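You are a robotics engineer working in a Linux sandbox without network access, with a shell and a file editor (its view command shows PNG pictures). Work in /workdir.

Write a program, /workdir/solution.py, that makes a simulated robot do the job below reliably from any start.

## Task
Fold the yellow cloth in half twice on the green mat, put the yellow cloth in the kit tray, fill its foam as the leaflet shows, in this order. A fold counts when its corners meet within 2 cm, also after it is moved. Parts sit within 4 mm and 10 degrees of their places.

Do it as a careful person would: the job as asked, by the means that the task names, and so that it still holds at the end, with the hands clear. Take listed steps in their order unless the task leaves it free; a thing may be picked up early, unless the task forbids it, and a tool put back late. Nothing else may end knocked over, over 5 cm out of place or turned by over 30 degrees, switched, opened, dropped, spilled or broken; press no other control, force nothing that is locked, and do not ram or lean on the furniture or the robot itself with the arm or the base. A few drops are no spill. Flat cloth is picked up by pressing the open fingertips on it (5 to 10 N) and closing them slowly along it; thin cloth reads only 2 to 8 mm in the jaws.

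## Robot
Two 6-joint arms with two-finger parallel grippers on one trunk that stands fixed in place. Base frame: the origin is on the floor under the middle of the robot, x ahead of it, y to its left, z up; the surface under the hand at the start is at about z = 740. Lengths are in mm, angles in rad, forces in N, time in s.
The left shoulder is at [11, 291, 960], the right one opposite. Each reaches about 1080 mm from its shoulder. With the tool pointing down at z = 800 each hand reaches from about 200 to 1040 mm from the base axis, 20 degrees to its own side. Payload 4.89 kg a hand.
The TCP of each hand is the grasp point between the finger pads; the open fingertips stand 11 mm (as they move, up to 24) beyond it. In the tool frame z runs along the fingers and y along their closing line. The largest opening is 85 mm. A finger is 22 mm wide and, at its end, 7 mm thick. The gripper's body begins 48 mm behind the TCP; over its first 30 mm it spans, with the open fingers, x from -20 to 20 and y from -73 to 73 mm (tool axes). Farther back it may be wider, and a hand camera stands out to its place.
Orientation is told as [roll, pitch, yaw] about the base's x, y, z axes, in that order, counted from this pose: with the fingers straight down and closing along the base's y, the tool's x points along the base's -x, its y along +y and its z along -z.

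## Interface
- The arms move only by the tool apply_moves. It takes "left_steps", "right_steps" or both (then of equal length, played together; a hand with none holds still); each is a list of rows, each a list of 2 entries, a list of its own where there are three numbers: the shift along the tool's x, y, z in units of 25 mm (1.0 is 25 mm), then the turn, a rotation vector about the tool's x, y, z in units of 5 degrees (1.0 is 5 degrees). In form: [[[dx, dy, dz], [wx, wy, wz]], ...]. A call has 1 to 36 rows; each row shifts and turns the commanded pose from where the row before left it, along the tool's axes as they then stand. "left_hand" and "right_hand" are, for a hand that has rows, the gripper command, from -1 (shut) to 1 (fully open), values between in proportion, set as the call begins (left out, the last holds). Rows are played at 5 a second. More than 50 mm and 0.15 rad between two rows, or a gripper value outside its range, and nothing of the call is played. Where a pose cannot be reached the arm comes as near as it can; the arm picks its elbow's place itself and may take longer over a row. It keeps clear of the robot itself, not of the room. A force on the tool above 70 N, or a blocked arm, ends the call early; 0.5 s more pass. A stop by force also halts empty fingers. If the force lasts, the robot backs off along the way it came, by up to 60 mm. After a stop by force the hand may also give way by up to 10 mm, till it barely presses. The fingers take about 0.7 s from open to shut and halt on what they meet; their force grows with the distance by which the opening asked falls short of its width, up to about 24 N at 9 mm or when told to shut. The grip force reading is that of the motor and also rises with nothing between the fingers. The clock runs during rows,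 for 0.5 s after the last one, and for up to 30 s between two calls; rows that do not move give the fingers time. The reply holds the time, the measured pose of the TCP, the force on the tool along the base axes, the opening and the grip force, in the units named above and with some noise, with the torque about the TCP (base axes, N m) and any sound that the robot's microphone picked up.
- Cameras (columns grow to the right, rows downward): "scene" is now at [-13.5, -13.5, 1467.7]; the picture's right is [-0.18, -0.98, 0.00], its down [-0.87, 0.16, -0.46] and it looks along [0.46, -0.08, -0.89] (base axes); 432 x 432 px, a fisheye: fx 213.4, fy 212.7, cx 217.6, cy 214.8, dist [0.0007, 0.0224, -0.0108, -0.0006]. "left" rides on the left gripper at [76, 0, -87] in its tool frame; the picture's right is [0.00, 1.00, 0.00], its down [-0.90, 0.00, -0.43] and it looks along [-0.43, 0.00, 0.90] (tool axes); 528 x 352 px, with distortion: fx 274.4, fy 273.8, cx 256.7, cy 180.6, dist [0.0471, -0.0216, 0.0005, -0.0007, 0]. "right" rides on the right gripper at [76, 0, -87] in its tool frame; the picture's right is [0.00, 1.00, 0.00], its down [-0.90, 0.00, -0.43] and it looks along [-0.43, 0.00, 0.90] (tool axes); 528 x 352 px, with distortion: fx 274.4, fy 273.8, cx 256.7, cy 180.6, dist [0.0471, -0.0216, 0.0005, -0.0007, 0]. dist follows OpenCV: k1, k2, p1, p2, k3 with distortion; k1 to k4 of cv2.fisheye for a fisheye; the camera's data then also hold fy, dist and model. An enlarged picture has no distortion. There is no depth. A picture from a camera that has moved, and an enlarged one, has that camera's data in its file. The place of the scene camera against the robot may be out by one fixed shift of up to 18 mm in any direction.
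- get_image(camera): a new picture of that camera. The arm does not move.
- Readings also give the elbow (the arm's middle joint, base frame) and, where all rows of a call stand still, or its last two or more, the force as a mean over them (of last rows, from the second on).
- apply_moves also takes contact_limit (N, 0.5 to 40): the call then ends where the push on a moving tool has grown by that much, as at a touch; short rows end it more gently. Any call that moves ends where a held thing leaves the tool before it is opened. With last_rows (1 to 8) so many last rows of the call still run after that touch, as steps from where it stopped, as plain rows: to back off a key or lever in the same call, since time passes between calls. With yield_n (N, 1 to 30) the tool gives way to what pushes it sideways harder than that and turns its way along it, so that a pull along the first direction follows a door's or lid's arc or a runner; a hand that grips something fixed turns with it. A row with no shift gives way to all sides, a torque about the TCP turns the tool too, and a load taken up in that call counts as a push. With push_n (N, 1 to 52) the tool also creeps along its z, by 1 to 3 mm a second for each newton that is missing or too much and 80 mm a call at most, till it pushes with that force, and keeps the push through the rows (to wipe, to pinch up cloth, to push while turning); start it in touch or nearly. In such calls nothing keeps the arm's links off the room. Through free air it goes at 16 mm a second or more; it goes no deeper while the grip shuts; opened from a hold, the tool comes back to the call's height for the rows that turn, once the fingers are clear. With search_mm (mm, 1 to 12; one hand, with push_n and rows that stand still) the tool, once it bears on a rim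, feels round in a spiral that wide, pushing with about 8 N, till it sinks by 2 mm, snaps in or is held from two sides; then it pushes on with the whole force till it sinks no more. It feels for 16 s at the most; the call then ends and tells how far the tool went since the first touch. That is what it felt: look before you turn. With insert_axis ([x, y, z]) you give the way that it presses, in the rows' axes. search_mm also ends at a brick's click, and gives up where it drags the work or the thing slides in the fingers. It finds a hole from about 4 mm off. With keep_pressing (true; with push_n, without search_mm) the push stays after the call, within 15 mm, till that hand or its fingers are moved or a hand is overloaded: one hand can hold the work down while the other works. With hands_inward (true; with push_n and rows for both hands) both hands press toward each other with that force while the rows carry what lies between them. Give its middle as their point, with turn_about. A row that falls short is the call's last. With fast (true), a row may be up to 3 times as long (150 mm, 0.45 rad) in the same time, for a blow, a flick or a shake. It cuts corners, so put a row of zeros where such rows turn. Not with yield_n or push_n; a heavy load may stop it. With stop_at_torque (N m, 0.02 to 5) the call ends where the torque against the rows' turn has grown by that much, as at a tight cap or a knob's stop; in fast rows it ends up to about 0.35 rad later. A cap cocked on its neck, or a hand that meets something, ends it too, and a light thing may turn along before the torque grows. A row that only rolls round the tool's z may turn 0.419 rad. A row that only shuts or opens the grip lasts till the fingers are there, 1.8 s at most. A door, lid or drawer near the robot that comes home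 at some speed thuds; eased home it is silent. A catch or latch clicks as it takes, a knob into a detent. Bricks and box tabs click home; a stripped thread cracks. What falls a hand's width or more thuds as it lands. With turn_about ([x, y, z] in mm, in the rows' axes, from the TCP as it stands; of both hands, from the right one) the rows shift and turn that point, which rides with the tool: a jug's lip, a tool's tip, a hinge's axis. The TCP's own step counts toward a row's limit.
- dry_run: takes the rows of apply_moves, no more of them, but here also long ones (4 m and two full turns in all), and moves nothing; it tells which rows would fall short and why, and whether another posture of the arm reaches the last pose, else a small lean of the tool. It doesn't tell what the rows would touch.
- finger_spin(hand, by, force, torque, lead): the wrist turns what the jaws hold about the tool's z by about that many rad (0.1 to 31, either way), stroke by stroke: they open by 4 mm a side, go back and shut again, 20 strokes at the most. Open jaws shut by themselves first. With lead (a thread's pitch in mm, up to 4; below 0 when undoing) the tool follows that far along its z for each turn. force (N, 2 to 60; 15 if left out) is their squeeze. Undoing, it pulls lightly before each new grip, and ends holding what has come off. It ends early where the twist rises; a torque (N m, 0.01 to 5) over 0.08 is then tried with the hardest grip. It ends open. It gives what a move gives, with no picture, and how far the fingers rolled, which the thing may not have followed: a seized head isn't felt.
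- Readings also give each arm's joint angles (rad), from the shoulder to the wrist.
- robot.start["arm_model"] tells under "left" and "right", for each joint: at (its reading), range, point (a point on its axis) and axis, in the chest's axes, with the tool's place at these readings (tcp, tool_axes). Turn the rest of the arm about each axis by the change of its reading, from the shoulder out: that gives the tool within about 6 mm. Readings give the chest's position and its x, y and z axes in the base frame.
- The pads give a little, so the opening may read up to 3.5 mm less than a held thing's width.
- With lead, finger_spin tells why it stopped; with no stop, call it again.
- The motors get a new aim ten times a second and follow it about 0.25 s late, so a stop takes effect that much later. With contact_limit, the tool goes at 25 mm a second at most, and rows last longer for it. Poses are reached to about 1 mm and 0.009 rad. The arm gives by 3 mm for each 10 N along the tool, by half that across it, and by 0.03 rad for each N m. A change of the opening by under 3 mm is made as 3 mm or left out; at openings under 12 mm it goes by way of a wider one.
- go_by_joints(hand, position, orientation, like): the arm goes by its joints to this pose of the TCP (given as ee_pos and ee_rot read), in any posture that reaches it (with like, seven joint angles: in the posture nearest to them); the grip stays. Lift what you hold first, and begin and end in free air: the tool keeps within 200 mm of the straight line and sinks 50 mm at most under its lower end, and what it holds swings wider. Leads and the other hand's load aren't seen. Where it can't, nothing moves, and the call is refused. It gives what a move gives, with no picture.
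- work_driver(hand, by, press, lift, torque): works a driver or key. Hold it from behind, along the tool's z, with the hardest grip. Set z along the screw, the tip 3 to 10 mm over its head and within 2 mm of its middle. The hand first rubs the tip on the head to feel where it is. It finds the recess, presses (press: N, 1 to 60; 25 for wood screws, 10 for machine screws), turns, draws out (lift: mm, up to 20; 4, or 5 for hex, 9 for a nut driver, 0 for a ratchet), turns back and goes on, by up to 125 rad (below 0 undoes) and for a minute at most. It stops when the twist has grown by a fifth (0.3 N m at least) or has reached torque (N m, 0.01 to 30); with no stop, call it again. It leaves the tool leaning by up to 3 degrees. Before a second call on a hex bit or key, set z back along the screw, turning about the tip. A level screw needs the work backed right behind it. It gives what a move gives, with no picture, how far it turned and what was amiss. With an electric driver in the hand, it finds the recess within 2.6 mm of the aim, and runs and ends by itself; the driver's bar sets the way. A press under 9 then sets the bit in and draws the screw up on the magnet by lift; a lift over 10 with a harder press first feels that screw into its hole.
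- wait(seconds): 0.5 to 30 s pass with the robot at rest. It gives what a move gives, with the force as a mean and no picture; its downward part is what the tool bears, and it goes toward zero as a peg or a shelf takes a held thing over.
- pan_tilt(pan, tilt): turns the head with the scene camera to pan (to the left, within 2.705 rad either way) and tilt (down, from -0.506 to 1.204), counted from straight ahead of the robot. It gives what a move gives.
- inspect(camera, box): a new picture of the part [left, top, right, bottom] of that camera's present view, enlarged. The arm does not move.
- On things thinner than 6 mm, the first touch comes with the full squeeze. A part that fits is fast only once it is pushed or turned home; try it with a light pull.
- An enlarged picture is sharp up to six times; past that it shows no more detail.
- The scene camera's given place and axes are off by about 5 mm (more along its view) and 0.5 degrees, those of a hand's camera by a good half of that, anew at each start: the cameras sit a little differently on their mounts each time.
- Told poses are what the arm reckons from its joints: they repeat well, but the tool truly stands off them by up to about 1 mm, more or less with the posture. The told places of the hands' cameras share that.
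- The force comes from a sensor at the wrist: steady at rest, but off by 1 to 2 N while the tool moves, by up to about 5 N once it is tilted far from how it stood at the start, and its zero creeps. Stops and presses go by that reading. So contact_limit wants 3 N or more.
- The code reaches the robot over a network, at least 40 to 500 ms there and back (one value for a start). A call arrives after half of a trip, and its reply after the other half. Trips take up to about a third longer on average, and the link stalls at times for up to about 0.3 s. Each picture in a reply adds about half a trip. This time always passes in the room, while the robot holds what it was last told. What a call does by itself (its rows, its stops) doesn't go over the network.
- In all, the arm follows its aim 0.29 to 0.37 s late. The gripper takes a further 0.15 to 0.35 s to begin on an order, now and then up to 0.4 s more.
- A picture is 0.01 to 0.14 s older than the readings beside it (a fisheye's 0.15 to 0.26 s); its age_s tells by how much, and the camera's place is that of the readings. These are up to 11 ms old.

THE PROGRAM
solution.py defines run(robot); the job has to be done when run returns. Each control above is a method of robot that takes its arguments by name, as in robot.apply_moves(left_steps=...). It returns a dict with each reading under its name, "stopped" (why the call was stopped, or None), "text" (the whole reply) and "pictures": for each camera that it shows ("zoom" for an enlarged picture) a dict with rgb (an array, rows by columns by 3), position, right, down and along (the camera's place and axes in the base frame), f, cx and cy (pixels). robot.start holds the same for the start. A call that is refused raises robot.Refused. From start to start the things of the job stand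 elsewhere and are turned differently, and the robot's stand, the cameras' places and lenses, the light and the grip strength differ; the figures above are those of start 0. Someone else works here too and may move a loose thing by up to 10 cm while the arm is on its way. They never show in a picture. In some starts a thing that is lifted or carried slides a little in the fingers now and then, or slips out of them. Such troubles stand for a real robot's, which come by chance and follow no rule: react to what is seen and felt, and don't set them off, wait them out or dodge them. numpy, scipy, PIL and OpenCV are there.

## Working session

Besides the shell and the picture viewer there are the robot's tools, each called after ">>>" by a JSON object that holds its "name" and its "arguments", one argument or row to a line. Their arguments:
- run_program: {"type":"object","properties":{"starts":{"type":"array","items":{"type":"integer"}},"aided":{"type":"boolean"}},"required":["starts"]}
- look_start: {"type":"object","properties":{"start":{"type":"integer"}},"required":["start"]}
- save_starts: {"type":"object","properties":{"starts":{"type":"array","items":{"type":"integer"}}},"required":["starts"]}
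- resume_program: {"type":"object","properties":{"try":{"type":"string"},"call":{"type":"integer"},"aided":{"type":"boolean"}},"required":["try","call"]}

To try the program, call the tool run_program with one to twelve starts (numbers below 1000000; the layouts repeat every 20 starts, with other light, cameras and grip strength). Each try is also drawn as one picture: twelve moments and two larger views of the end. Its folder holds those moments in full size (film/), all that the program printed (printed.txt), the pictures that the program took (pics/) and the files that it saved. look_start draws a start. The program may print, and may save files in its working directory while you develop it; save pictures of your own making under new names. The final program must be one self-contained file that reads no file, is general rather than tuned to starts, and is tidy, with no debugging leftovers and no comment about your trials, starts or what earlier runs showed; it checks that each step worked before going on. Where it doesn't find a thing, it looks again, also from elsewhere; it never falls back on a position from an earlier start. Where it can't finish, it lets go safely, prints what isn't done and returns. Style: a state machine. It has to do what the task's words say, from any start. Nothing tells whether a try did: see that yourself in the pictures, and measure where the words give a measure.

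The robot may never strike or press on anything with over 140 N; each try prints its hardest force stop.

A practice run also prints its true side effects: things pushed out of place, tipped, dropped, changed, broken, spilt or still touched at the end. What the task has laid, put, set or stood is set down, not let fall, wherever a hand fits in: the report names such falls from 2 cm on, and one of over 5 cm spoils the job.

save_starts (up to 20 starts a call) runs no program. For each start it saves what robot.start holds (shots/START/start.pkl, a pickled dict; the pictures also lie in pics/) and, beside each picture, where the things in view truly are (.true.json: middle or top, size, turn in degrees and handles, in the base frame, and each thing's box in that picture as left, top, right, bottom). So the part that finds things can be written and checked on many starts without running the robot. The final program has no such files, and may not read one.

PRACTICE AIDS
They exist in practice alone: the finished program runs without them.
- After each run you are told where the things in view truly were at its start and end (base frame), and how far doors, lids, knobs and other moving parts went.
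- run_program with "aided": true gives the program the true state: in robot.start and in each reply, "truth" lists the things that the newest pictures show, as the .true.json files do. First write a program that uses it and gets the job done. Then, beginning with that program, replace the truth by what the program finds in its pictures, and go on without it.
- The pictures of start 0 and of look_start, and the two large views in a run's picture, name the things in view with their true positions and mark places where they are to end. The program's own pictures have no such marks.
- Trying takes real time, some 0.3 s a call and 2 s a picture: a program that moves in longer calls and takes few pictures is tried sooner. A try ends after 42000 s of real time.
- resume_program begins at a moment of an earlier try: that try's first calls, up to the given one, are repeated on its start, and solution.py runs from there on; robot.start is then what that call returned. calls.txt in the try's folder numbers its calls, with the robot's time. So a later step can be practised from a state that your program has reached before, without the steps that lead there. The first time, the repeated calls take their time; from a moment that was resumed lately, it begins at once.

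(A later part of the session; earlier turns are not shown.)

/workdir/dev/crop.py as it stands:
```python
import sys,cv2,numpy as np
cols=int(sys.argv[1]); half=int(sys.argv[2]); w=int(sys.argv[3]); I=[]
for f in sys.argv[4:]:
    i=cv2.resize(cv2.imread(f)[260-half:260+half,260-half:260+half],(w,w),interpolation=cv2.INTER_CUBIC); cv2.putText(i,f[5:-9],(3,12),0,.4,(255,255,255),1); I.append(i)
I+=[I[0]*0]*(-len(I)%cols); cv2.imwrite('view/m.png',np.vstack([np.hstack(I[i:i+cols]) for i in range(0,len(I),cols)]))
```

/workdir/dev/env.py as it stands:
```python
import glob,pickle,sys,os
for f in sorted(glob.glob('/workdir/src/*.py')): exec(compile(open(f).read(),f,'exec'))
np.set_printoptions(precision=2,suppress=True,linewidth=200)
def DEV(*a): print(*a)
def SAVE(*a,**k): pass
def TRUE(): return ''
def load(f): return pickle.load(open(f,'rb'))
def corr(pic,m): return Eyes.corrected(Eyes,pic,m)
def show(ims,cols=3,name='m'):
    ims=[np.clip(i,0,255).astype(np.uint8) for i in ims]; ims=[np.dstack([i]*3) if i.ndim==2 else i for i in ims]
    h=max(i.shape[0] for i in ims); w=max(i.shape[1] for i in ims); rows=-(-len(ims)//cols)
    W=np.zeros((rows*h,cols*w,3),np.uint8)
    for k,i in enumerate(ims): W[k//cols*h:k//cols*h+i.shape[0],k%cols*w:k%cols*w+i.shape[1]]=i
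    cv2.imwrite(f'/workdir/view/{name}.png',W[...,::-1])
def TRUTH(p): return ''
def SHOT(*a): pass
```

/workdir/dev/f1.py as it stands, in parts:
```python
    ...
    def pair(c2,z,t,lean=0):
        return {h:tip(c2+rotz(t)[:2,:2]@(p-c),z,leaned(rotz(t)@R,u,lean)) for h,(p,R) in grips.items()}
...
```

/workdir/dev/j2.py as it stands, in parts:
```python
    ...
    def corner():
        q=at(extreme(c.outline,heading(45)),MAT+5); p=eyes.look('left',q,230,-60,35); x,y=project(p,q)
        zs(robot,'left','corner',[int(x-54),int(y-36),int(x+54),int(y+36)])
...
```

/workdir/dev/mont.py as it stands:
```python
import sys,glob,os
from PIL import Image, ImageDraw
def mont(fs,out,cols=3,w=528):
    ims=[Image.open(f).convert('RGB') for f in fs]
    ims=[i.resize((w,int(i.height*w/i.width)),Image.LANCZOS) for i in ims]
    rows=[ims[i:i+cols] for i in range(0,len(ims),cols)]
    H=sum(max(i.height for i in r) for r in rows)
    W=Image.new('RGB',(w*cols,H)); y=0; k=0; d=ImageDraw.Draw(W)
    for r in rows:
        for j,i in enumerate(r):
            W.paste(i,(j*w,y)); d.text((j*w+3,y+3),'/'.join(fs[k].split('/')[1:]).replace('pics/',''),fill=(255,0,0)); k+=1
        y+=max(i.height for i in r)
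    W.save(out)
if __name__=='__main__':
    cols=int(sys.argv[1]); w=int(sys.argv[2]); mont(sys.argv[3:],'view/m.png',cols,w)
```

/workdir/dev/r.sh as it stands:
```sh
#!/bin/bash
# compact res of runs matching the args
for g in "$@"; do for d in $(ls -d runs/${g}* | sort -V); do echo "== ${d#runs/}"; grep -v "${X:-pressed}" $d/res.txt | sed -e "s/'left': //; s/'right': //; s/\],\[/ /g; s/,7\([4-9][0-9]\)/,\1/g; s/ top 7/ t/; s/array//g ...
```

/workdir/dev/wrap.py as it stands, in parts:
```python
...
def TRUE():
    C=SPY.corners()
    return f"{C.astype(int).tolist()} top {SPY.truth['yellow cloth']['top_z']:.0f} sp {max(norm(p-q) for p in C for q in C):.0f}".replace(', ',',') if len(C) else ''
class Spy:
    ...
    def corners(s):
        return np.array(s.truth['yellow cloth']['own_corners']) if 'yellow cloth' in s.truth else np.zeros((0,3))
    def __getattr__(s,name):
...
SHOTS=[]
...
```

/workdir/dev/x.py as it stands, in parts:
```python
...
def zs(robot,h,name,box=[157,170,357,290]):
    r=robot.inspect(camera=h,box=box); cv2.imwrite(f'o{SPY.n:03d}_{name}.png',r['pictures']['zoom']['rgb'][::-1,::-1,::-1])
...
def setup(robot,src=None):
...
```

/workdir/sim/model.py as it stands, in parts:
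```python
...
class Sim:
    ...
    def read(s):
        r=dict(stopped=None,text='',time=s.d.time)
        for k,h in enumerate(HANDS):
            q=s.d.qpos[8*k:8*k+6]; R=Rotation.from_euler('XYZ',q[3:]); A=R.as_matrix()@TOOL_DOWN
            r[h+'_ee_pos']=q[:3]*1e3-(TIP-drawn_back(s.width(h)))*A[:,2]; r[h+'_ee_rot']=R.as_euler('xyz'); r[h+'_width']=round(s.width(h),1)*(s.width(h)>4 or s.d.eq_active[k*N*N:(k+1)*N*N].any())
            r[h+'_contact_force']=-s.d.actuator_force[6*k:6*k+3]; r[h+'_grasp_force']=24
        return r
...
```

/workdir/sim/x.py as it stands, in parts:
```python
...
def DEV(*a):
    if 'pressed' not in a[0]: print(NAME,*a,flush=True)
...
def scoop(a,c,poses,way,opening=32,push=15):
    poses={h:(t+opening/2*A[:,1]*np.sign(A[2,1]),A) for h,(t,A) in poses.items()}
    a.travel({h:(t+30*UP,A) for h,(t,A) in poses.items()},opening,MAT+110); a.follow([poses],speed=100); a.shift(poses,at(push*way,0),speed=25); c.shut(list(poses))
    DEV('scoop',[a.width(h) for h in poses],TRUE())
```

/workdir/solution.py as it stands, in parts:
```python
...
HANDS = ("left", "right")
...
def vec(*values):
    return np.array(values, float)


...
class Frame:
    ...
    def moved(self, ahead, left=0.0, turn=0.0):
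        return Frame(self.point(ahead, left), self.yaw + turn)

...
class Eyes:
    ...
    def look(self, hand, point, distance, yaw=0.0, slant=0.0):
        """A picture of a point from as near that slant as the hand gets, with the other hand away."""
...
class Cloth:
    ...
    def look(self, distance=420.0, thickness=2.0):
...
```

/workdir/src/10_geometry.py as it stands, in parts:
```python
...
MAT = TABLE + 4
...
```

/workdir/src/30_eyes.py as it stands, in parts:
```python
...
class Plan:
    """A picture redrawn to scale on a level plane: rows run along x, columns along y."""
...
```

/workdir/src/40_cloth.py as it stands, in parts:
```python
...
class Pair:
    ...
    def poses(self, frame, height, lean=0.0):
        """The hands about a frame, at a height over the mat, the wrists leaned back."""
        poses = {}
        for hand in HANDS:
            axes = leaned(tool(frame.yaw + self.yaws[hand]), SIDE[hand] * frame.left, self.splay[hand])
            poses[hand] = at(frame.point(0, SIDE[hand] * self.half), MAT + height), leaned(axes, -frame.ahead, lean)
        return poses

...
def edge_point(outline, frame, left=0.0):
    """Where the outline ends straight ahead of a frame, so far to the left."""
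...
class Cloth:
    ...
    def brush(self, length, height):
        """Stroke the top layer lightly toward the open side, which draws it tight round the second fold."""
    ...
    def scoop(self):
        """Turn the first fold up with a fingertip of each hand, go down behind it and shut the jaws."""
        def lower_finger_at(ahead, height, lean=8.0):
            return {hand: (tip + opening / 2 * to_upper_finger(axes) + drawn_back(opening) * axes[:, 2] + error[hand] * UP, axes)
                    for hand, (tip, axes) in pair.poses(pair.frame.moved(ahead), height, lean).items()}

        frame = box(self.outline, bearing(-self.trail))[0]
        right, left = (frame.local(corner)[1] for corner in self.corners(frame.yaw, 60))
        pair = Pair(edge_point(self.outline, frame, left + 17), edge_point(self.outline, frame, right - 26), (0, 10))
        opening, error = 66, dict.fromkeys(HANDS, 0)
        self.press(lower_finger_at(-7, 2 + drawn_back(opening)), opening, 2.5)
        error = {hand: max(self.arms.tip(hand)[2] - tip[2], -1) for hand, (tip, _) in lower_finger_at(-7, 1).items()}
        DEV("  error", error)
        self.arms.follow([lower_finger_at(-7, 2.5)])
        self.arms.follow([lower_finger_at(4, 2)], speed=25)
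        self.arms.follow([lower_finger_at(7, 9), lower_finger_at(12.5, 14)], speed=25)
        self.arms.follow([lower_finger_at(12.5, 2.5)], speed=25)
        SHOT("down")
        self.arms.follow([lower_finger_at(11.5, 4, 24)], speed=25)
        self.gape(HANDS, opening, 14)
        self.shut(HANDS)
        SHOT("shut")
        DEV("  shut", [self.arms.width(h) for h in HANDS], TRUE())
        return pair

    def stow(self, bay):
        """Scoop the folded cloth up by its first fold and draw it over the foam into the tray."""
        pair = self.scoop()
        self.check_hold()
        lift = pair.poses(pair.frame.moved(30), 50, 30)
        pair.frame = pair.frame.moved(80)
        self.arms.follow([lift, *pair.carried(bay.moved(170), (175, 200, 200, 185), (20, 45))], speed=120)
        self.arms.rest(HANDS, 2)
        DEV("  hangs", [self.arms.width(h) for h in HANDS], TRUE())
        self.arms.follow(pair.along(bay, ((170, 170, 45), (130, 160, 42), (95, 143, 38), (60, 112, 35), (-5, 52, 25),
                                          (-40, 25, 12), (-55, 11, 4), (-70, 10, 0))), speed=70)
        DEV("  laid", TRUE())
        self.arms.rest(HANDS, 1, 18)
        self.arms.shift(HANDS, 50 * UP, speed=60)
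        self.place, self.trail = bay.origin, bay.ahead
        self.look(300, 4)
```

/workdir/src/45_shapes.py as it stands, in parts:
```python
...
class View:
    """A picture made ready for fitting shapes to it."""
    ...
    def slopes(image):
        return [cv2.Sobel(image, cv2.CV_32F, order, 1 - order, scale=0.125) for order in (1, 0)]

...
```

View /workdir/view/m.png

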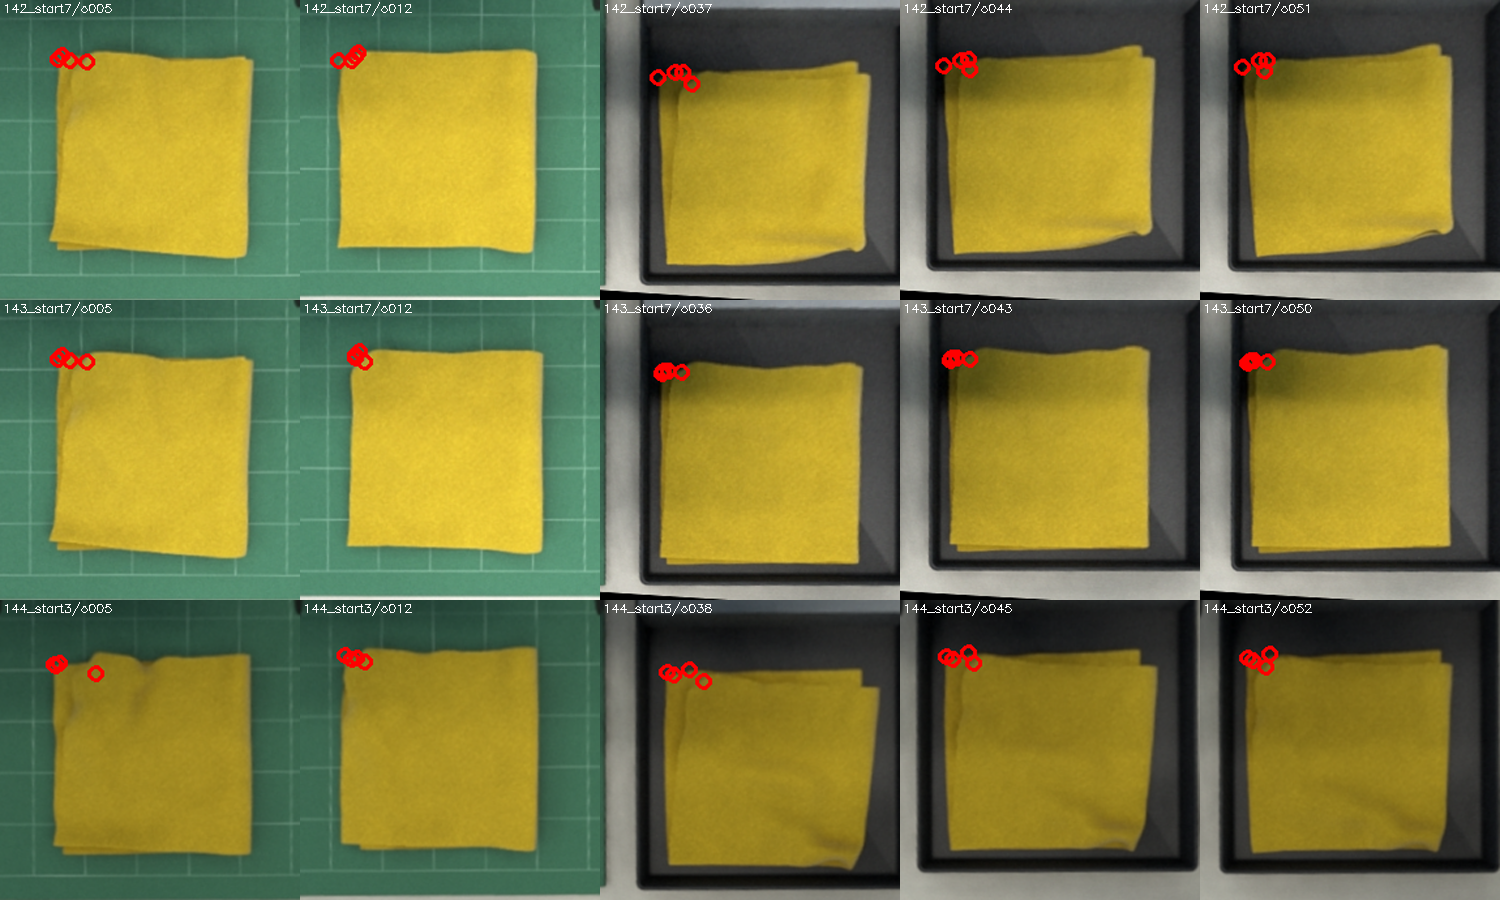

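```bash
cd /workdir && grep -h error runs/134_*/res.txt runs/14[0-4]_*/res.txt | sed -E "s/([0-9]\.[0-9])[0-9]*/\1/g" | tr -d "{}'" | tr '\n' ';'; echo; grep -A3 "^1[89] \|^2[0-9] " runs/144_start3/log.txt | cut -c1-125 | grep -v "^--" | sed -e 's/{left_steps.*//' | head -52
cat > dev/a1.py <<'E'
def run(robot):
    a,e,c,bay,s=setup(robot); c.trail=vec(1,0)
    c.look(300,4)
    f=a.follow; k=[0]
    def follow(path,*x,**o):
        r=f(path,*x,**o); k[0]+=1
        if k[0]>2: zs(robot,'right','r',[137,160,377,310]); DEV(k[0],TRUE())
        return r
    a.follow=follow
    c.scoop(); zs(robot,'right','r',[137,160,377,310])
E
cat src/*.py dev/x.py dev/a1.py dev/wrap.py > solution.py && python3 -c "import solution"
```

```text
141   error left: -0.4, right: 1.6;180   error left: -0.5, right: 1.9;133   error left: -0.3, right: 1.4;128   error left: -0.1, right: 1.3;135   error left: -0.3, right: 1.0;120   error left: -0.3, right: 1.5;119   error left: -0.0, right: 1.8;19   error left: -0.3, right: 1.3;18   error left: -0.2, right: 1.0;18   error left: -0.5, right: 0.7;17   error left: -0.3, right: 1.1;19   error left: -0.4, right: 1.4;
18 t=287.9 r=37 <genexpr>>bear>nudge  
     l [583.8, 253.7, 766.3] [  8.   -0.1 -90. ] F[0.8, -0.2, 1.4] w66.5 g0.4
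     r [584.7, 144.7, 767.8] [-8.  -9.9 91.5] F[-0.1, 0.8, 3.4] w66.5 g0.5
     C [[707,263,745],[705,253,752],[710,268,746],[708,259,747]] top 767 sp 17
19 t=289.4 r=40 <genexpr>>bear>nudge  
     l [583.9, 253.7, 766.2] [  8.   -0.1 -90. ] F[0.7, 0.0, 2.4] w66.5 g0.6
     r [584.6, 144.7, 767.8] [-8.  -9.9 91.4] F[-0.4, 1.3, 3.3] w66.5 g0.5
     C [[707,263,745],[705,253,752],[710,268,746],[708,259,747]] top 767 sp 17
20 t=290.5 r=42 stow>scoop  
     l [584.7, 253.6, 766.1] [  8.   -0.1 -90. ] F[-0.5, 0.4, 0.8] w66.5 g0.7
     r [584.6, 144.7, 767.9] [-8.  -9.9 91.4] F[-0.1, 1.0, 1.2] w66.5 g0.1
     C [[707,263,745],[705,253,752],[710,268,746],[708,259,747]] top 767 sp 17
21 t=292.2 r=47 stow>scoop  
     l [595.7, 253.5, 767.4] [  8.   -0.1 -90. ] F[-0.6, 0.5, 0.3] w66.5 g0.1
     r [595.5, 144.8, 768.5] [-8.1 -9.9 91.5] F[-0.5, 0.7, 0.3] w66.5 g0.0
     C [[707,263,745],[705,253,752],[710,268,746],[708,259,747]] top 766 sp 17
22 t=294.1 r=53 stow>scoop  
     l [603.5, 253.4, 779.6] [  8.1  -0.1 -90. ] F[0.2, 0.1, 0.1] w66.5 g0.1
     r [604.1, 144.7, 781.2] [-8.6 -9.9 91.1] F[-0.6, 0.5, 0.0] w66.5 g0.1
     C [[707,263,745],[705,253,752],[710,268,746],[708,259,747]] top 770 sp 17
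23 t=295.8 r=57 stow>scoop  
     l [604.5, 254.3, 767.4] [  8.    0.4 -90. ] F[0.8, 0.0, 1.3] w66.5 g0.0
     r [603.8, 144.9, 769.6] [-8.  -9.9 91.5] F[-0.3, 0.6, 0.8] w66.5 g0.2
     C [[707,263,745],[705,253,752],[710,268,746],[708,259,747]] top 766 sp 17
24 t=297.5 r=60 stow>scoop  
     l [595.9, 253.6, 776.8] [ 23.9   0.1 -90. ] F[0.4, 1.4, -0.6] w66.5 g0.0
     r [595.8, 145.1, 778.3] [-24.1  -9.   94.2] F[-0.4, 0.4, 0.4] w66.5 g0.1
     C [[707,263,745],[705,253,752],[710,268,746],[708,260,747]] top 766 sp 17
25 t=299.0 r=64 scoop>gape>nudge  
     l [586.4, 253.9, 776.4] [ 23.9   0.1 -90. ] F[0.6, 0.5, -0.6] w49.2 g0.1
     r [586.8, 144.1, 778.4] [-24.1  -9.   94.2] F[-0.7, 0.2, 0.5] w49.2 g0.1
     C [[707,263,745],[705,253,752],[710,268,746],[708,260,747]] top 766 sp 17
26 t=300.5 r=67 scoop>gape>nudge  
     l [577.4, 253.8, 775.1] [ 23.9   0.1 -90. ] F[0.7, 0.9, -0.7] w31.2 g0.0
     r [577.5, 144.6, 776.6] [-24.1  -9.   94.2] F[-0.4, 0.5, 0.5] w31.2 g0.1
     C [[707,263,745],[705,253,752],[710,268,746],[708,260,747]] top 766 sp 17
27 t=302.0 r=72 scoop>gape>nudge  
     l [569.0, 253.9, 772.7] [ 23.9   0.1 -90. ] F[0.5, 1.1, -0.3] w14.4 g0.1
     r [569.9, 143.5, 774.1] [-24.2  -9.   94.3] F[0.5, 0.8, 2.2] w13.2 g5.1
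     C [[708,262,745],[705,251,752],[711,266,746],[708,258,747]] top 779 sp 17
28 t=307.9 r=94 stow>scoop>shut  
     l [569.0, 253.8, 772.8] [ 24.    0.1 -90. ] F[0.2, 1.6, -0.2] w3.1 g37.9
     r [570.1, 143.9, 775.0] [-24.4  -9.   94.3] F[0.7, 1.0, 3.1] w3.6 g10.2
     C [[708,259,745],[705,245,753],[710,262,747],[709,255,747]] top 783 sp 19
29 t=309.9 r=103 scoop>shut>tighten  {right_steps: 1, right_hand: -0.93}
     r [569.2, 143.6, 774.0] [-24.3  -8.9  93.9] F[-1.0, 1.0, 1.4] w4.8 g0.8
     C [[708,259,745],[705,244,753],[710,262,747],[709,255,747]] top 782 sp 20
30 t=311.6 r=109 scoop>shut>tighten  {right_steps: 1, right_hand: -1.0}
```

>>> {"name": "resume_program", "arguments": {
  "try": "144_start3",
  "call": 12,
  "aided": true
}}

```text
start 3: the program ran to its end; ended at 24 s after 5 calls; force stops 0; side effects: none; picture: runs/145_start3/film.png
truly, at the start (base frame, mm): yellow cloth middle [759.0, 264.0, 759.0], its own corners [[721.0, 332.0, 761.0], [681.0, 264.0, 745.0], [849.0, 171.0, 746.0], [891.0, 317.0, 745.0]], 32% lying open; green mat top [725.0, 180.0, 744.0], turned 90.0 degrees; kit tray top [630.0, -190.0, 744.0], turned -90.0 degrees; blue spray bottle middle [647.0, -431.0, 789.0], turned -131.0 degrees; red primer bottle middle [664.0, -379.0, 774.0], turned -6.0 degrees; green wax tube middle [808.0, -374.0, 780.0], turned 58.0 degrees; pocket squeegee middle [559.0, -345.0, 789.0], turned -90.0 degrees; felt block middle [470.0, -422.0, 770.0], turned -134.0 degrees; kit tray middle [680.0, -190.0, 755.0], turned -90.0 degrees
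truly, at the end (base frame, mm): yellow cloth middle [759.0, 263.0, 757.0], its own corners [[716.0, 331.0, 756.0], [680.0, 265.0, 745.0], [849.0, 171.0, 746.0], [891.0, 317.0, 745.0]], 32% lying open; green mat top [725.0, 180.0, 744.0], turned 90.0 degrees; kit tray top [630.0, -190.0, 744.0], turned -90.0 degrees; blue spray bottle middle [647.0, -431.0, 789.0], turned -131.0 degrees; red primer bottle middle [664.0, -379.0, 774.0], turned -6.0 degrees; green wax tube middle [808.0, -374.0, 780.0], turned 58.0 degrees; pocket squeegee middle [559.0, -345.0, 789.0], turned -90.0 degrees; felt block middle [470.0, -422.0, 770.0], turned -134.0 degrees; kit tray middle [680.0, -190.0, 755.0], turned -90.0 degrees
```

>>> {"name": "resume_program", "arguments": {
  "try": "144_start3",
  "call": 135,
  "aided": true
}}

```text
start 3: the program ran to its end; ended at 310 s after 26 calls; force stops 0; side effects: microfibre is still touched; picture: runs/146_start3/film.png
truly, at the start (base frame, mm): yellow cloth middle [759.0, 264.0, 759.0], its own corners [[721.0, 332.0, 761.0], [681.0, 264.0, 745.0], [849.0, 171.0, 746.0], [891.0, 317.0, 745.0]], 32% lying open; green mat top [725.0, 180.0, 744.0], turned 90.0 degrees; kit tray top [630.0, -190.0, 744.0], turned -90.0 degrees; blue spray bottle middle [647.0, -431.0, 789.0], turned -131.0 degrees; red primer bottle middle [664.0, -379.0, 774.0], turned -6.0 degrees; green wax tube middle [808.0, -374.0, 780.0], turned 58.0 degrees; pocket squeegee middle [559.0, -345.0, 789.0], turned -90.0 degrees; felt block middle [470.0, -422.0, 770.0], turned -134.0 degrees; kit tray middle [680.0, -190.0, 755.0], turned -90.0 degrees
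truly, at the end (base frame, mm): yellow cloth middle [638.0, 192.0, 750.0], its own corners [[708.0, 259.0, 745.0], [704.0, 248.0, 752.0], [710.0, 263.0, 747.0], [709.0, 256.0, 747.0]], 24% lying open; green mat top [725.0, 180.0, 744.0], turned 90.0 degrees; kit tray middle [680.0, -190.0, 755.0], turned -90.0 degrees
```

```bash
cd /workdir && python3 dev/mont.py 4 400 runs/146_*/o*_r.png
```

```text
(no output)
```

View /workdir/view/m.png

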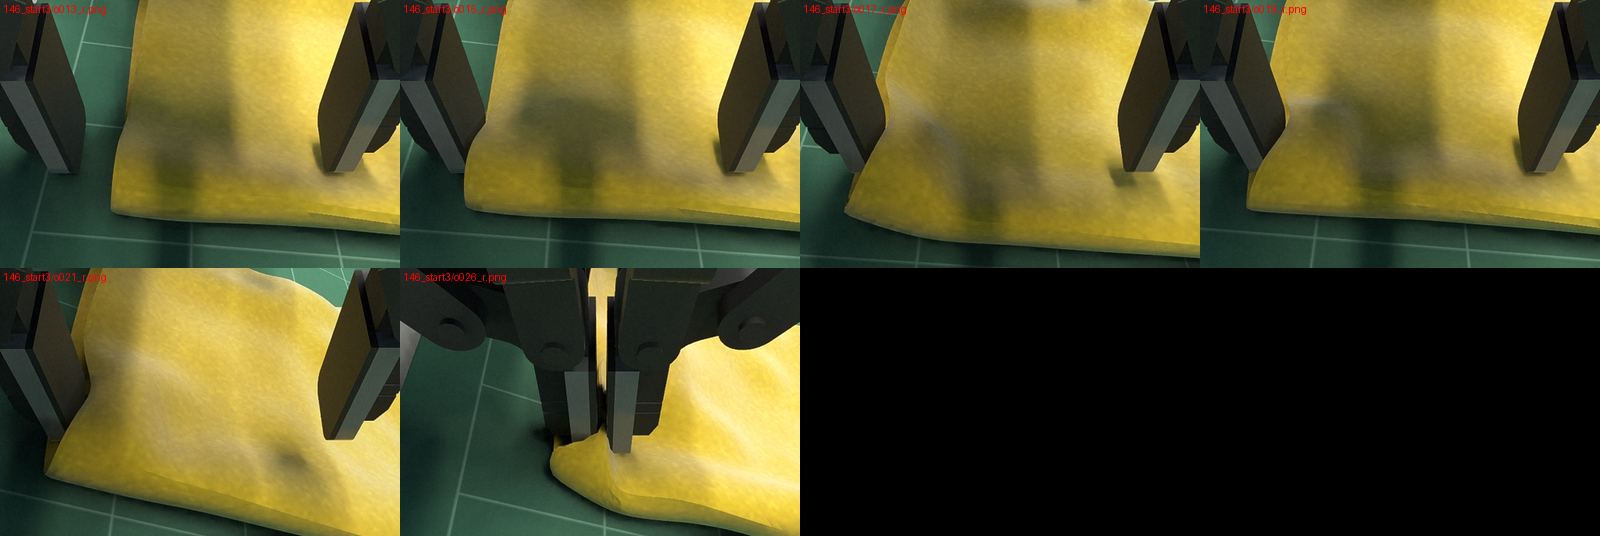

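```bash
cd /workdir
cat dev/t_cloth.py
python3 - <<'E'
p='src/40_cloth.py'; s=open(p).read()
s=s.replace("edge_point(self.outline, frame, right - 26), (0, 10))","edge_point(self.outline, frame, right - 40), (3, 11))")
s=s.replace("self.arms.follow([lower_finger_at(11.5, 4, 24)], speed=25)","self.arms.follow([lower_finger_at(12, 4.5, 24), lower_finger_at(13, 6.5, 42)], speed=25)")
s=s.replace("lift = pair.poses(pair.frame.moved(30), 50, 30)","lift = pair.poses(pair.frame.moved(30), 50, 35)")
open(p,'w').write(s)
E
cat > dev/a1.py <<'E'
def run(robot):
    a,e,c,bay,s=setup(robot); c.trail=vec(1,0); SHOTS.extend(HANDS)
    c.look(300,4)
    c.stow(bay.moved(0,17))
    c.brush(22,6)
E
cat src/*.py dev/x.py dev/a1.py dev/wrap.py > solution.py && python3 -c "import solution"
```

```text
exec(open('/workdir/dev/env.py').read()); exec(open('/workdir/dev/fake.py').read())
def DEV(*a): pass
def SHOT(n): pass
def rect(c,sx,sy):
    t=np.linspace(-.5,.5,200); o=np.ones(200)/2
    return np.concatenate([np.c_[t,o],np.c_[o,-t],np.c_[-t,-o],np.c_[-o,t]])*[sx,sy]+c
for mx,my in product((675,775),(80,180)):
    print(mx,my)
    r=Fake(); a=Arms(r); a.travel(a.PARK); c=Cloth(a,None,Frame((mx,my),0)); e=Eyes(r,a); e.picture=lambda h:{}; c.look=lambda d=420,*x,**k:e.look("left",at(c.place,MAT),d)
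    try:
        for tr in (1,-1):
            c.place=c.home.origin; c.outline=rect(c.place,260,302); c.trail=vec(tr,0); c.shake_out(); c.look()
            c.outline=rect(c.place,260,302); lk=c.look; c.look=lambda *x:(lk(*x),setattr(c,'outline',rect(c.place,300,302))); c.smooth(); c.look(); c.look=lk; print('  place',c.place-c.mat.origin); c.fold_once()
        c.outline=rect(c.place,303,152); c.fold_twice(); c.square_up(); c.outline=rect(c.place,153,151); c.stow(Frame((mx-95,my-370),0))
    except StepFailed as e:
        import traceback; print(traceback.format_exc()[-600:])
```

```bash
cd /workdir && python3 dev/t_cloth.py 2>&1 | tail -30; cat dev/fake.py
```

```text
675 80
  place [-160.   60.]
  place [35. 60.]
675 180
  place [-160.   45.]
  place [35. 45.]
775 80
  place [-160.   60.]
  place [-65.  60.]
775 180
  place [-160.   45.]
  place [-65.  45.]
# kinematic stand-in for offline checks
class Fake:
    class Refused(Exception): pass
    def __init__(s,n=0):
        s.start=load(f'/workdir/shots/{n}/start.pkl'); s.r={k:v for k,v in s.start.items()}; s.r['stopped']=None; s.r['text']=''; s.body=Body(s.start); s.worst=1e9
    def apply_moves(s,**kw):
        r=dict(s.r); P={h:(np.array(r[h+'_ee_pos'],float),Rotation.from_euler('xyz',r[h+'_ee_rot']).as_matrix()@TOOL_DOWN) for h in HANDS}
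        n=max(len(kw.get(h+'_steps',[])) for h in HANDS); bad=set()
        for i in range(n):
            for h in HANDS:
                if h+'_steps' in kw:
                    d,w=map(np.array,kw[h+'_steps'][i]); assert norm(d)*25<=50 and np.radians(norm(w)*5)<=0.15,(d,w)
                    p,A=P[h]; P[h]=(p+A@d*25,A@Rotation.from_rotvec(w*5,degrees=True).as_matrix())
                    if not s.body.reaches(h,P[h][0]+TIP*P[h][1][:,2],P[h][1],0): bad.add(h); where=P[h][0]
        if bad:
            import traceback; print('   REACH',bad,where,[f.name+':'+str(f.lineno) for f in traceback.extract_stack()[-5:-2]])
        for h in HANDS:
            r[h+'_ee_pos']=P[h][0]; r[h+'_ee_rot']=Rotation.from_matrix(P[h][1]@TOOL_DOWN).as_euler('xyz')
            if h+'_hand' in kw: r[h+'_width']=max(3,(kw[h+'_hand']+1)/2*85)
            z=(P[h][0]+TIP*P[h][1][:,2])[2]+drawn_back(r[h+'_width']); r[h+'_contact_force']=[0,0,max(0,MAT+2.5-z)*3.3]
        s.r=r; return r
```

>>> {"name": "resume_program", "arguments": {
  "try": "144_start3",
  "call": 135,
  "aided": true
}}

```text
start 3: the program ran to its end; ended at 356 s after 41 calls; force stops 0; side effects: none; picture: runs/147_start3/film.png
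truly, at the start (base frame, mm): yellow cloth middle [759.0, 264.0, 759.0], its own corners [[721.0, 332.0, 761.0], [681.0, 264.0, 745.0], [849.0, 171.0, 746.0], [891.0, 317.0, 745.0]], 32% lying open; green mat top [725.0, 180.0, 744.0], turned 90.0 degrees; kit tray top [630.0, -190.0, 744.0], turned -90.0 degrees; blue spray bottle middle [647.0, -431.0, 789.0], turned -131.0 degrees; red primer bottle middle [664.0, -379.0, 774.0], turned -6.0 degrees; green wax tube middle [808.0, -374.0, 780.0], turned 58.0 degrees; pocket squeegee middle [559.0, -345.0, 789.0], turned -90.0 degrees; felt block middle [470.0, -422.0, 770.0], turned -134.0 degrees; kit tray middle [680.0, -190.0, 755.0], turned -90.0 degrees
truly, at the end (base frame, mm): yellow cloth middle [619.0, -178.0, 748.0], its own corners [[684.0, -104.0, 745.0], [682.0, -122.0, 751.0], [688.0, -106.0, 747.0], [684.0, -104.0, 747.0]], 26% lying open; green mat top [725.0, 180.0, 744.0], turned 90.0 degrees; kit tray top [630.0, -190.0, 744.0], turned -90.0 degrees; blue spray bottle middle [647.0, -431.0, 789.0], turned -131.0 degrees; red primer bottle middle [664.0, -379.0, 774.0], turned -6.0 degrees; green wax tube middle [808.0, -374.0, 780.0], turned 58.0 degrees; pocket squeegee middle [559.0, -345.0, 789.0], turned -90.0 degrees; felt block middle [470.0, -422.0, 770.0], turned -134.0 degrees; kit tray middle [680.0, -190.0, 755.0], turned -90.0 degrees; cleaning kit leaflet middle [984.0, -285.0, 873.0], turned -90.0 degrees
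```

>>> {"name": "resume_program", "arguments": {
  "try": "142_start7",
  "call": 137,
  "aided": true
}}

```text
start 7: the program ran to its end; ended at 351 s after 42 calls; force stops 0; side effects: none; picture: runs/148_start7/film.png
truly, at the start (base frame, mm): yellow cloth middle [765.0, 146.0, 757.0], its own corners [[730.0, 194.0, 753.0], [685.0, 139.0, 745.0], [878.0, 97.0, 745.0], [870.0, 256.0, 746.0]], 40% lying open; green mat top [775.0, 130.0, 744.0], turned 90.0 degrees; kit tray top [680.0, -240.0, 744.0], turned -90.0 degrees; blue spray bottle middle [670.0, -499.0, 789.0], turned -94.0 degrees; red primer bottle middle [824.0, -427.0, 774.0], turned 78.0 degrees; green wax tube middle [504.0, -442.0, 780.0], turned 160.0 degrees; pocket squeegee middle [609.0, -395.0, 789.0], turned -90.0 degrees; felt block middle [756.0, -433.0, 770.0], turned 24.0 degrees; kit tray middle [730.0, -240.0, 755.0], turned -90.0 degrees
truly, at the end (base frame, mm): yellow cloth middle [672.0, -231.0, 749.0], its own corners [[739.0, -165.0, 745.0], [735.0, -173.0, 751.0], [736.0, -151.0, 745.0], [740.0, -160.0, 746.0]], 26% lying open; green mat top [775.0, 130.0, 744.0], turned 90.0 degrees; kit tray top [680.0, -240.0, 744.0], turned -90.0 degrees; blue spray bottle middle [670.0, -499.0, 789.0], turned -94.0 degrees; red primer bottle middle [824.0, -427.0, 774.0], turned 78.0 degrees; green wax tube middle [504.0, -442.0, 780.0], turned 160.0 degrees; pocket squeegee middle [609.0, -395.0, 789.0], turned -90.0 degrees; felt block middle [756.0, -433.0, 770.0], turned 24.0 degrees; kit tray middle [730.0, -240.0, 755.0], turned -90.0 degrees; cleaning kit leaflet middle [1034.0, -335.0, 873.0], turned -90.0 degrees
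```

```bash
cd /workdir && X="pressed\|error" dev/r.sh 147 148; python3 dev/crop.py 6 115 266 runs/14[78]_*/o*look.png; cp view/m.png view/a.png; python3 dev/mont.py 4 399 runs/14[78]_*/o*_{down,shut}.png; python3 -c "
import cv2,numpy as np
cv2.imwrite('view/m.png',np.vstack([cv2.imread('view/a.png'),cv2.imread('view/m.png')]))"
```

```text
== 147_start3
5 look 23060 157. 154. -0.49391937255859375 707,263,45 705,253,52 710,268,46 708,259,47 t66 sp 17
26 shut 3.1, 1.9 707,262,45 705,252,52 711,266,46 708,258,47 t74 sp 16
28 hangs 2.9, 1.9 808,-120,91 824,-138,802 816,-125,92 812,-119,92 top 941 sp 26
29 laid 687,-123,45 684,-143,52 691,-125,47 687,-122,47 t74 sp 22
34 look 23021 156. 156. -5.5 688,-124,45 685,-144,52 692,-126,47 688,-123,47 t67 sp 22
41 look 23239 158. 154. 1.4 684,-104,45 682,-122,51 688,-106,47 684,-104,47 t63 sp 19
== 148_start7
5 look 22772 157. 154. -0.5161666870117188 761,247,45 758,250,49 758,260,45 764,245,46 t67 sp 16
27 shut 3.6, 2.1 762,247,45 759,244,49 758,259,45 764,245,46 t74 sp 16
29 hangs 3.6, 2.1 874,-171,93 876,-189,810 873,-156,804 875,-165,95 top 938 sp 34
30 laid 740,-173,45 736,-191,50 738,-159,45 741,-168,47 t78 sp 32
35 look 23499 157. 162. 0.0 741,-173,45 736,-191,50 739,-159,45 742,-169,47 t70 sp 33
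42 look 23519 158. 162. 2.6 739,-165,45 735,-173,51 736,-151,45 740,-160,46 t68 sp 23
```

View /workdir/view/m.png

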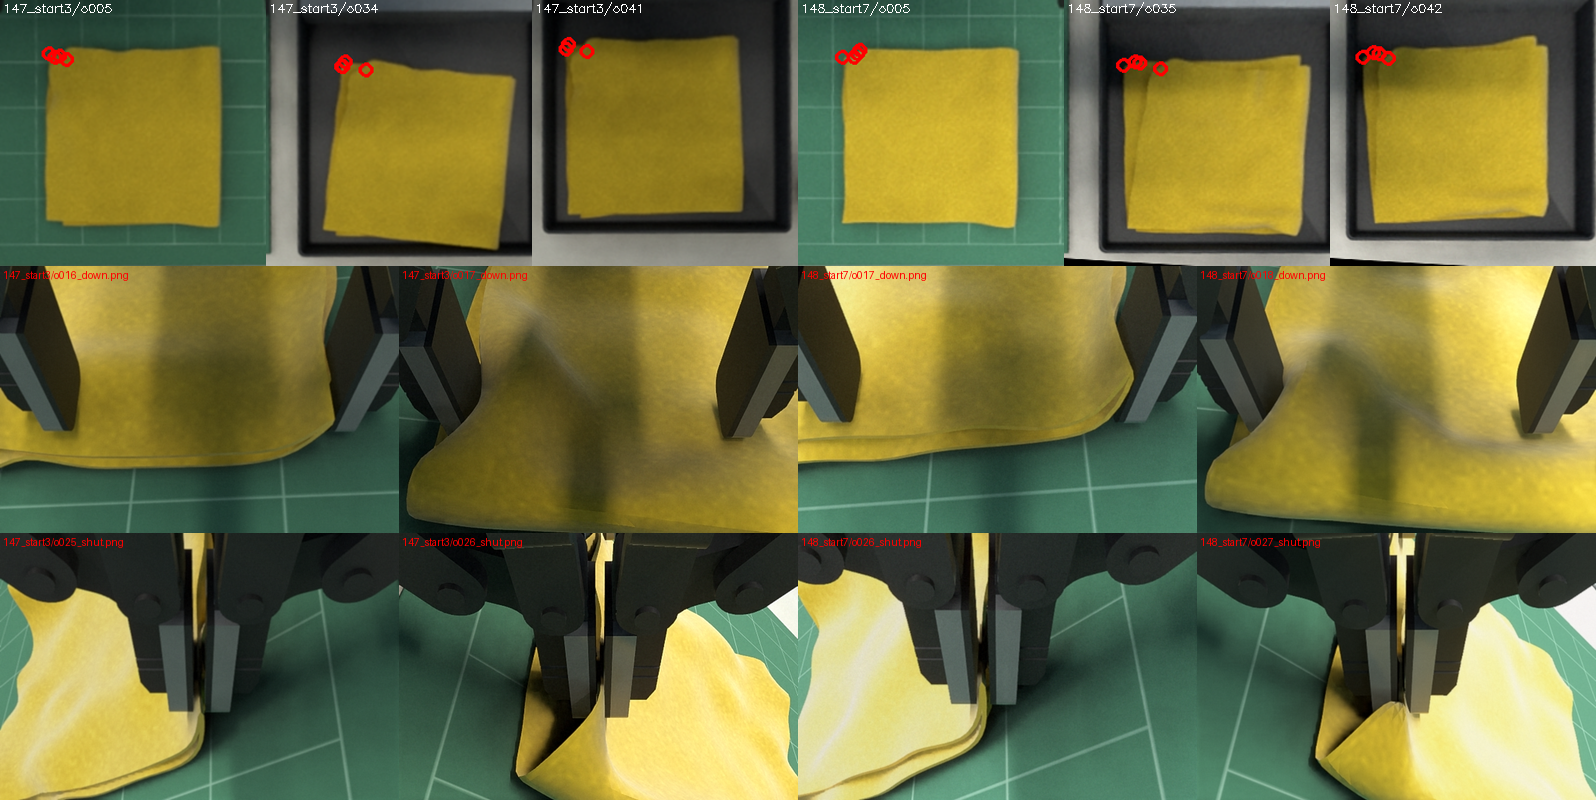

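```bash
cd /workdir
python3 - <<'E'
p='src/40_cloth.py'; s=open(p).read()
s=s.replace("edge_point(self.outline, frame, right - 40), (3, 11))","edge_point(self.outline, frame, right - 26), (0, 10))")
s=s.replace("self.arms.follow([lower_finger_at(12, 4.5, 24), lower_finger_at(13, 6.5, 42)], speed=25)","self.arms.follow([lower_finger_at(12, 5, 32)], speed=25)")
s=s.replace("lift = pair.poses(pair.frame.moved(30), 50, 35)","lift = pair.poses(pair.frame.moved(30), 50, 30)")
open(p,'w').write(s)
E
cat dev/env.py
cat > dev/t_lag.py <<'E'
exec(open('/workdir/dev/env.py').read()); import glob
I=[]
for f in sorted(glob.glob('runs/134_*/o*corner.png')):
    d=load(f.replace('/o','/p').replace('_corner.png','.pkl')); C=np.array(d['truth']['yellow cloth']['own_corners'])
    plan=Plan(d['pic'],C[0,:2]-25,35,MAT+3,0.2)
    grey=np.log(plan.rgb[...,:2].sum(2)+20); g=cv2.GaussianBlur(grey,(0,0),2)
    dx,dy=View.slopes(g); m=np.hypot(dx,dy)
    o=np.clip(plan.rgb,0,255).astype(np.uint8).copy()
    for q in C: cv2.circle(o,tuple(int(v) for v in ((q[:2]-plan.origin)/plan.step)[::-1]),4,(255,0,0),1)
    e=np.dstack([np.clip(m*255/0.02,0,255).astype(np.uint8)]*3)
    I.append(cv2.resize(np.vstack([o[::-1,::-1,::-1],e[::-1,::-1]]),(228,456),interpolation=cv2.INTER_AREA))
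cv2.imwrite('view/m.png',np.vstack([np.hstack(I[i::2]) for i in (0,1)]))
E
python3 dev/t_lag.py
```

```text
import glob,pickle,sys,os
for f in sorted(glob.glob('/workdir/src/*.py')): exec(compile(open(f).read(),f,'exec'))
np.set_printoptions(precision=2,suppress=True,linewidth=200)
def DEV(*a): print(*a)
def SAVE(*a,**k): pass
def TRUE(): return ''
def load(f): return pickle.load(open(f,'rb'))
def corr(pic,m): return Eyes.corrected(Eyes,pic,m)
def show(ims,cols=3,name='m'):
    ims=[np.clip(i,0,255).astype(np.uint8) for i in ims]; ims=[np.dstack([i]*3) if i.ndim==2 else i for i in ims]
    h=max(i.shape[0] for i in ims); w=max(i.shape[1] for i in ims); rows=-(-len(ims)//cols)
    W=np.zeros((rows*h,cols*w,3),np.uint8)
    for k,i in enumerate(ims): W[k//cols*h:k//cols*h+i.shape[0],k%cols*w:k%cols*w+i.shape[1]]=i
    cv2.imwrite(f'/workdir/view/{name}.png',W[...,::-1])
def TRUTH(p): return ''
def SHOT(*a): pass
```

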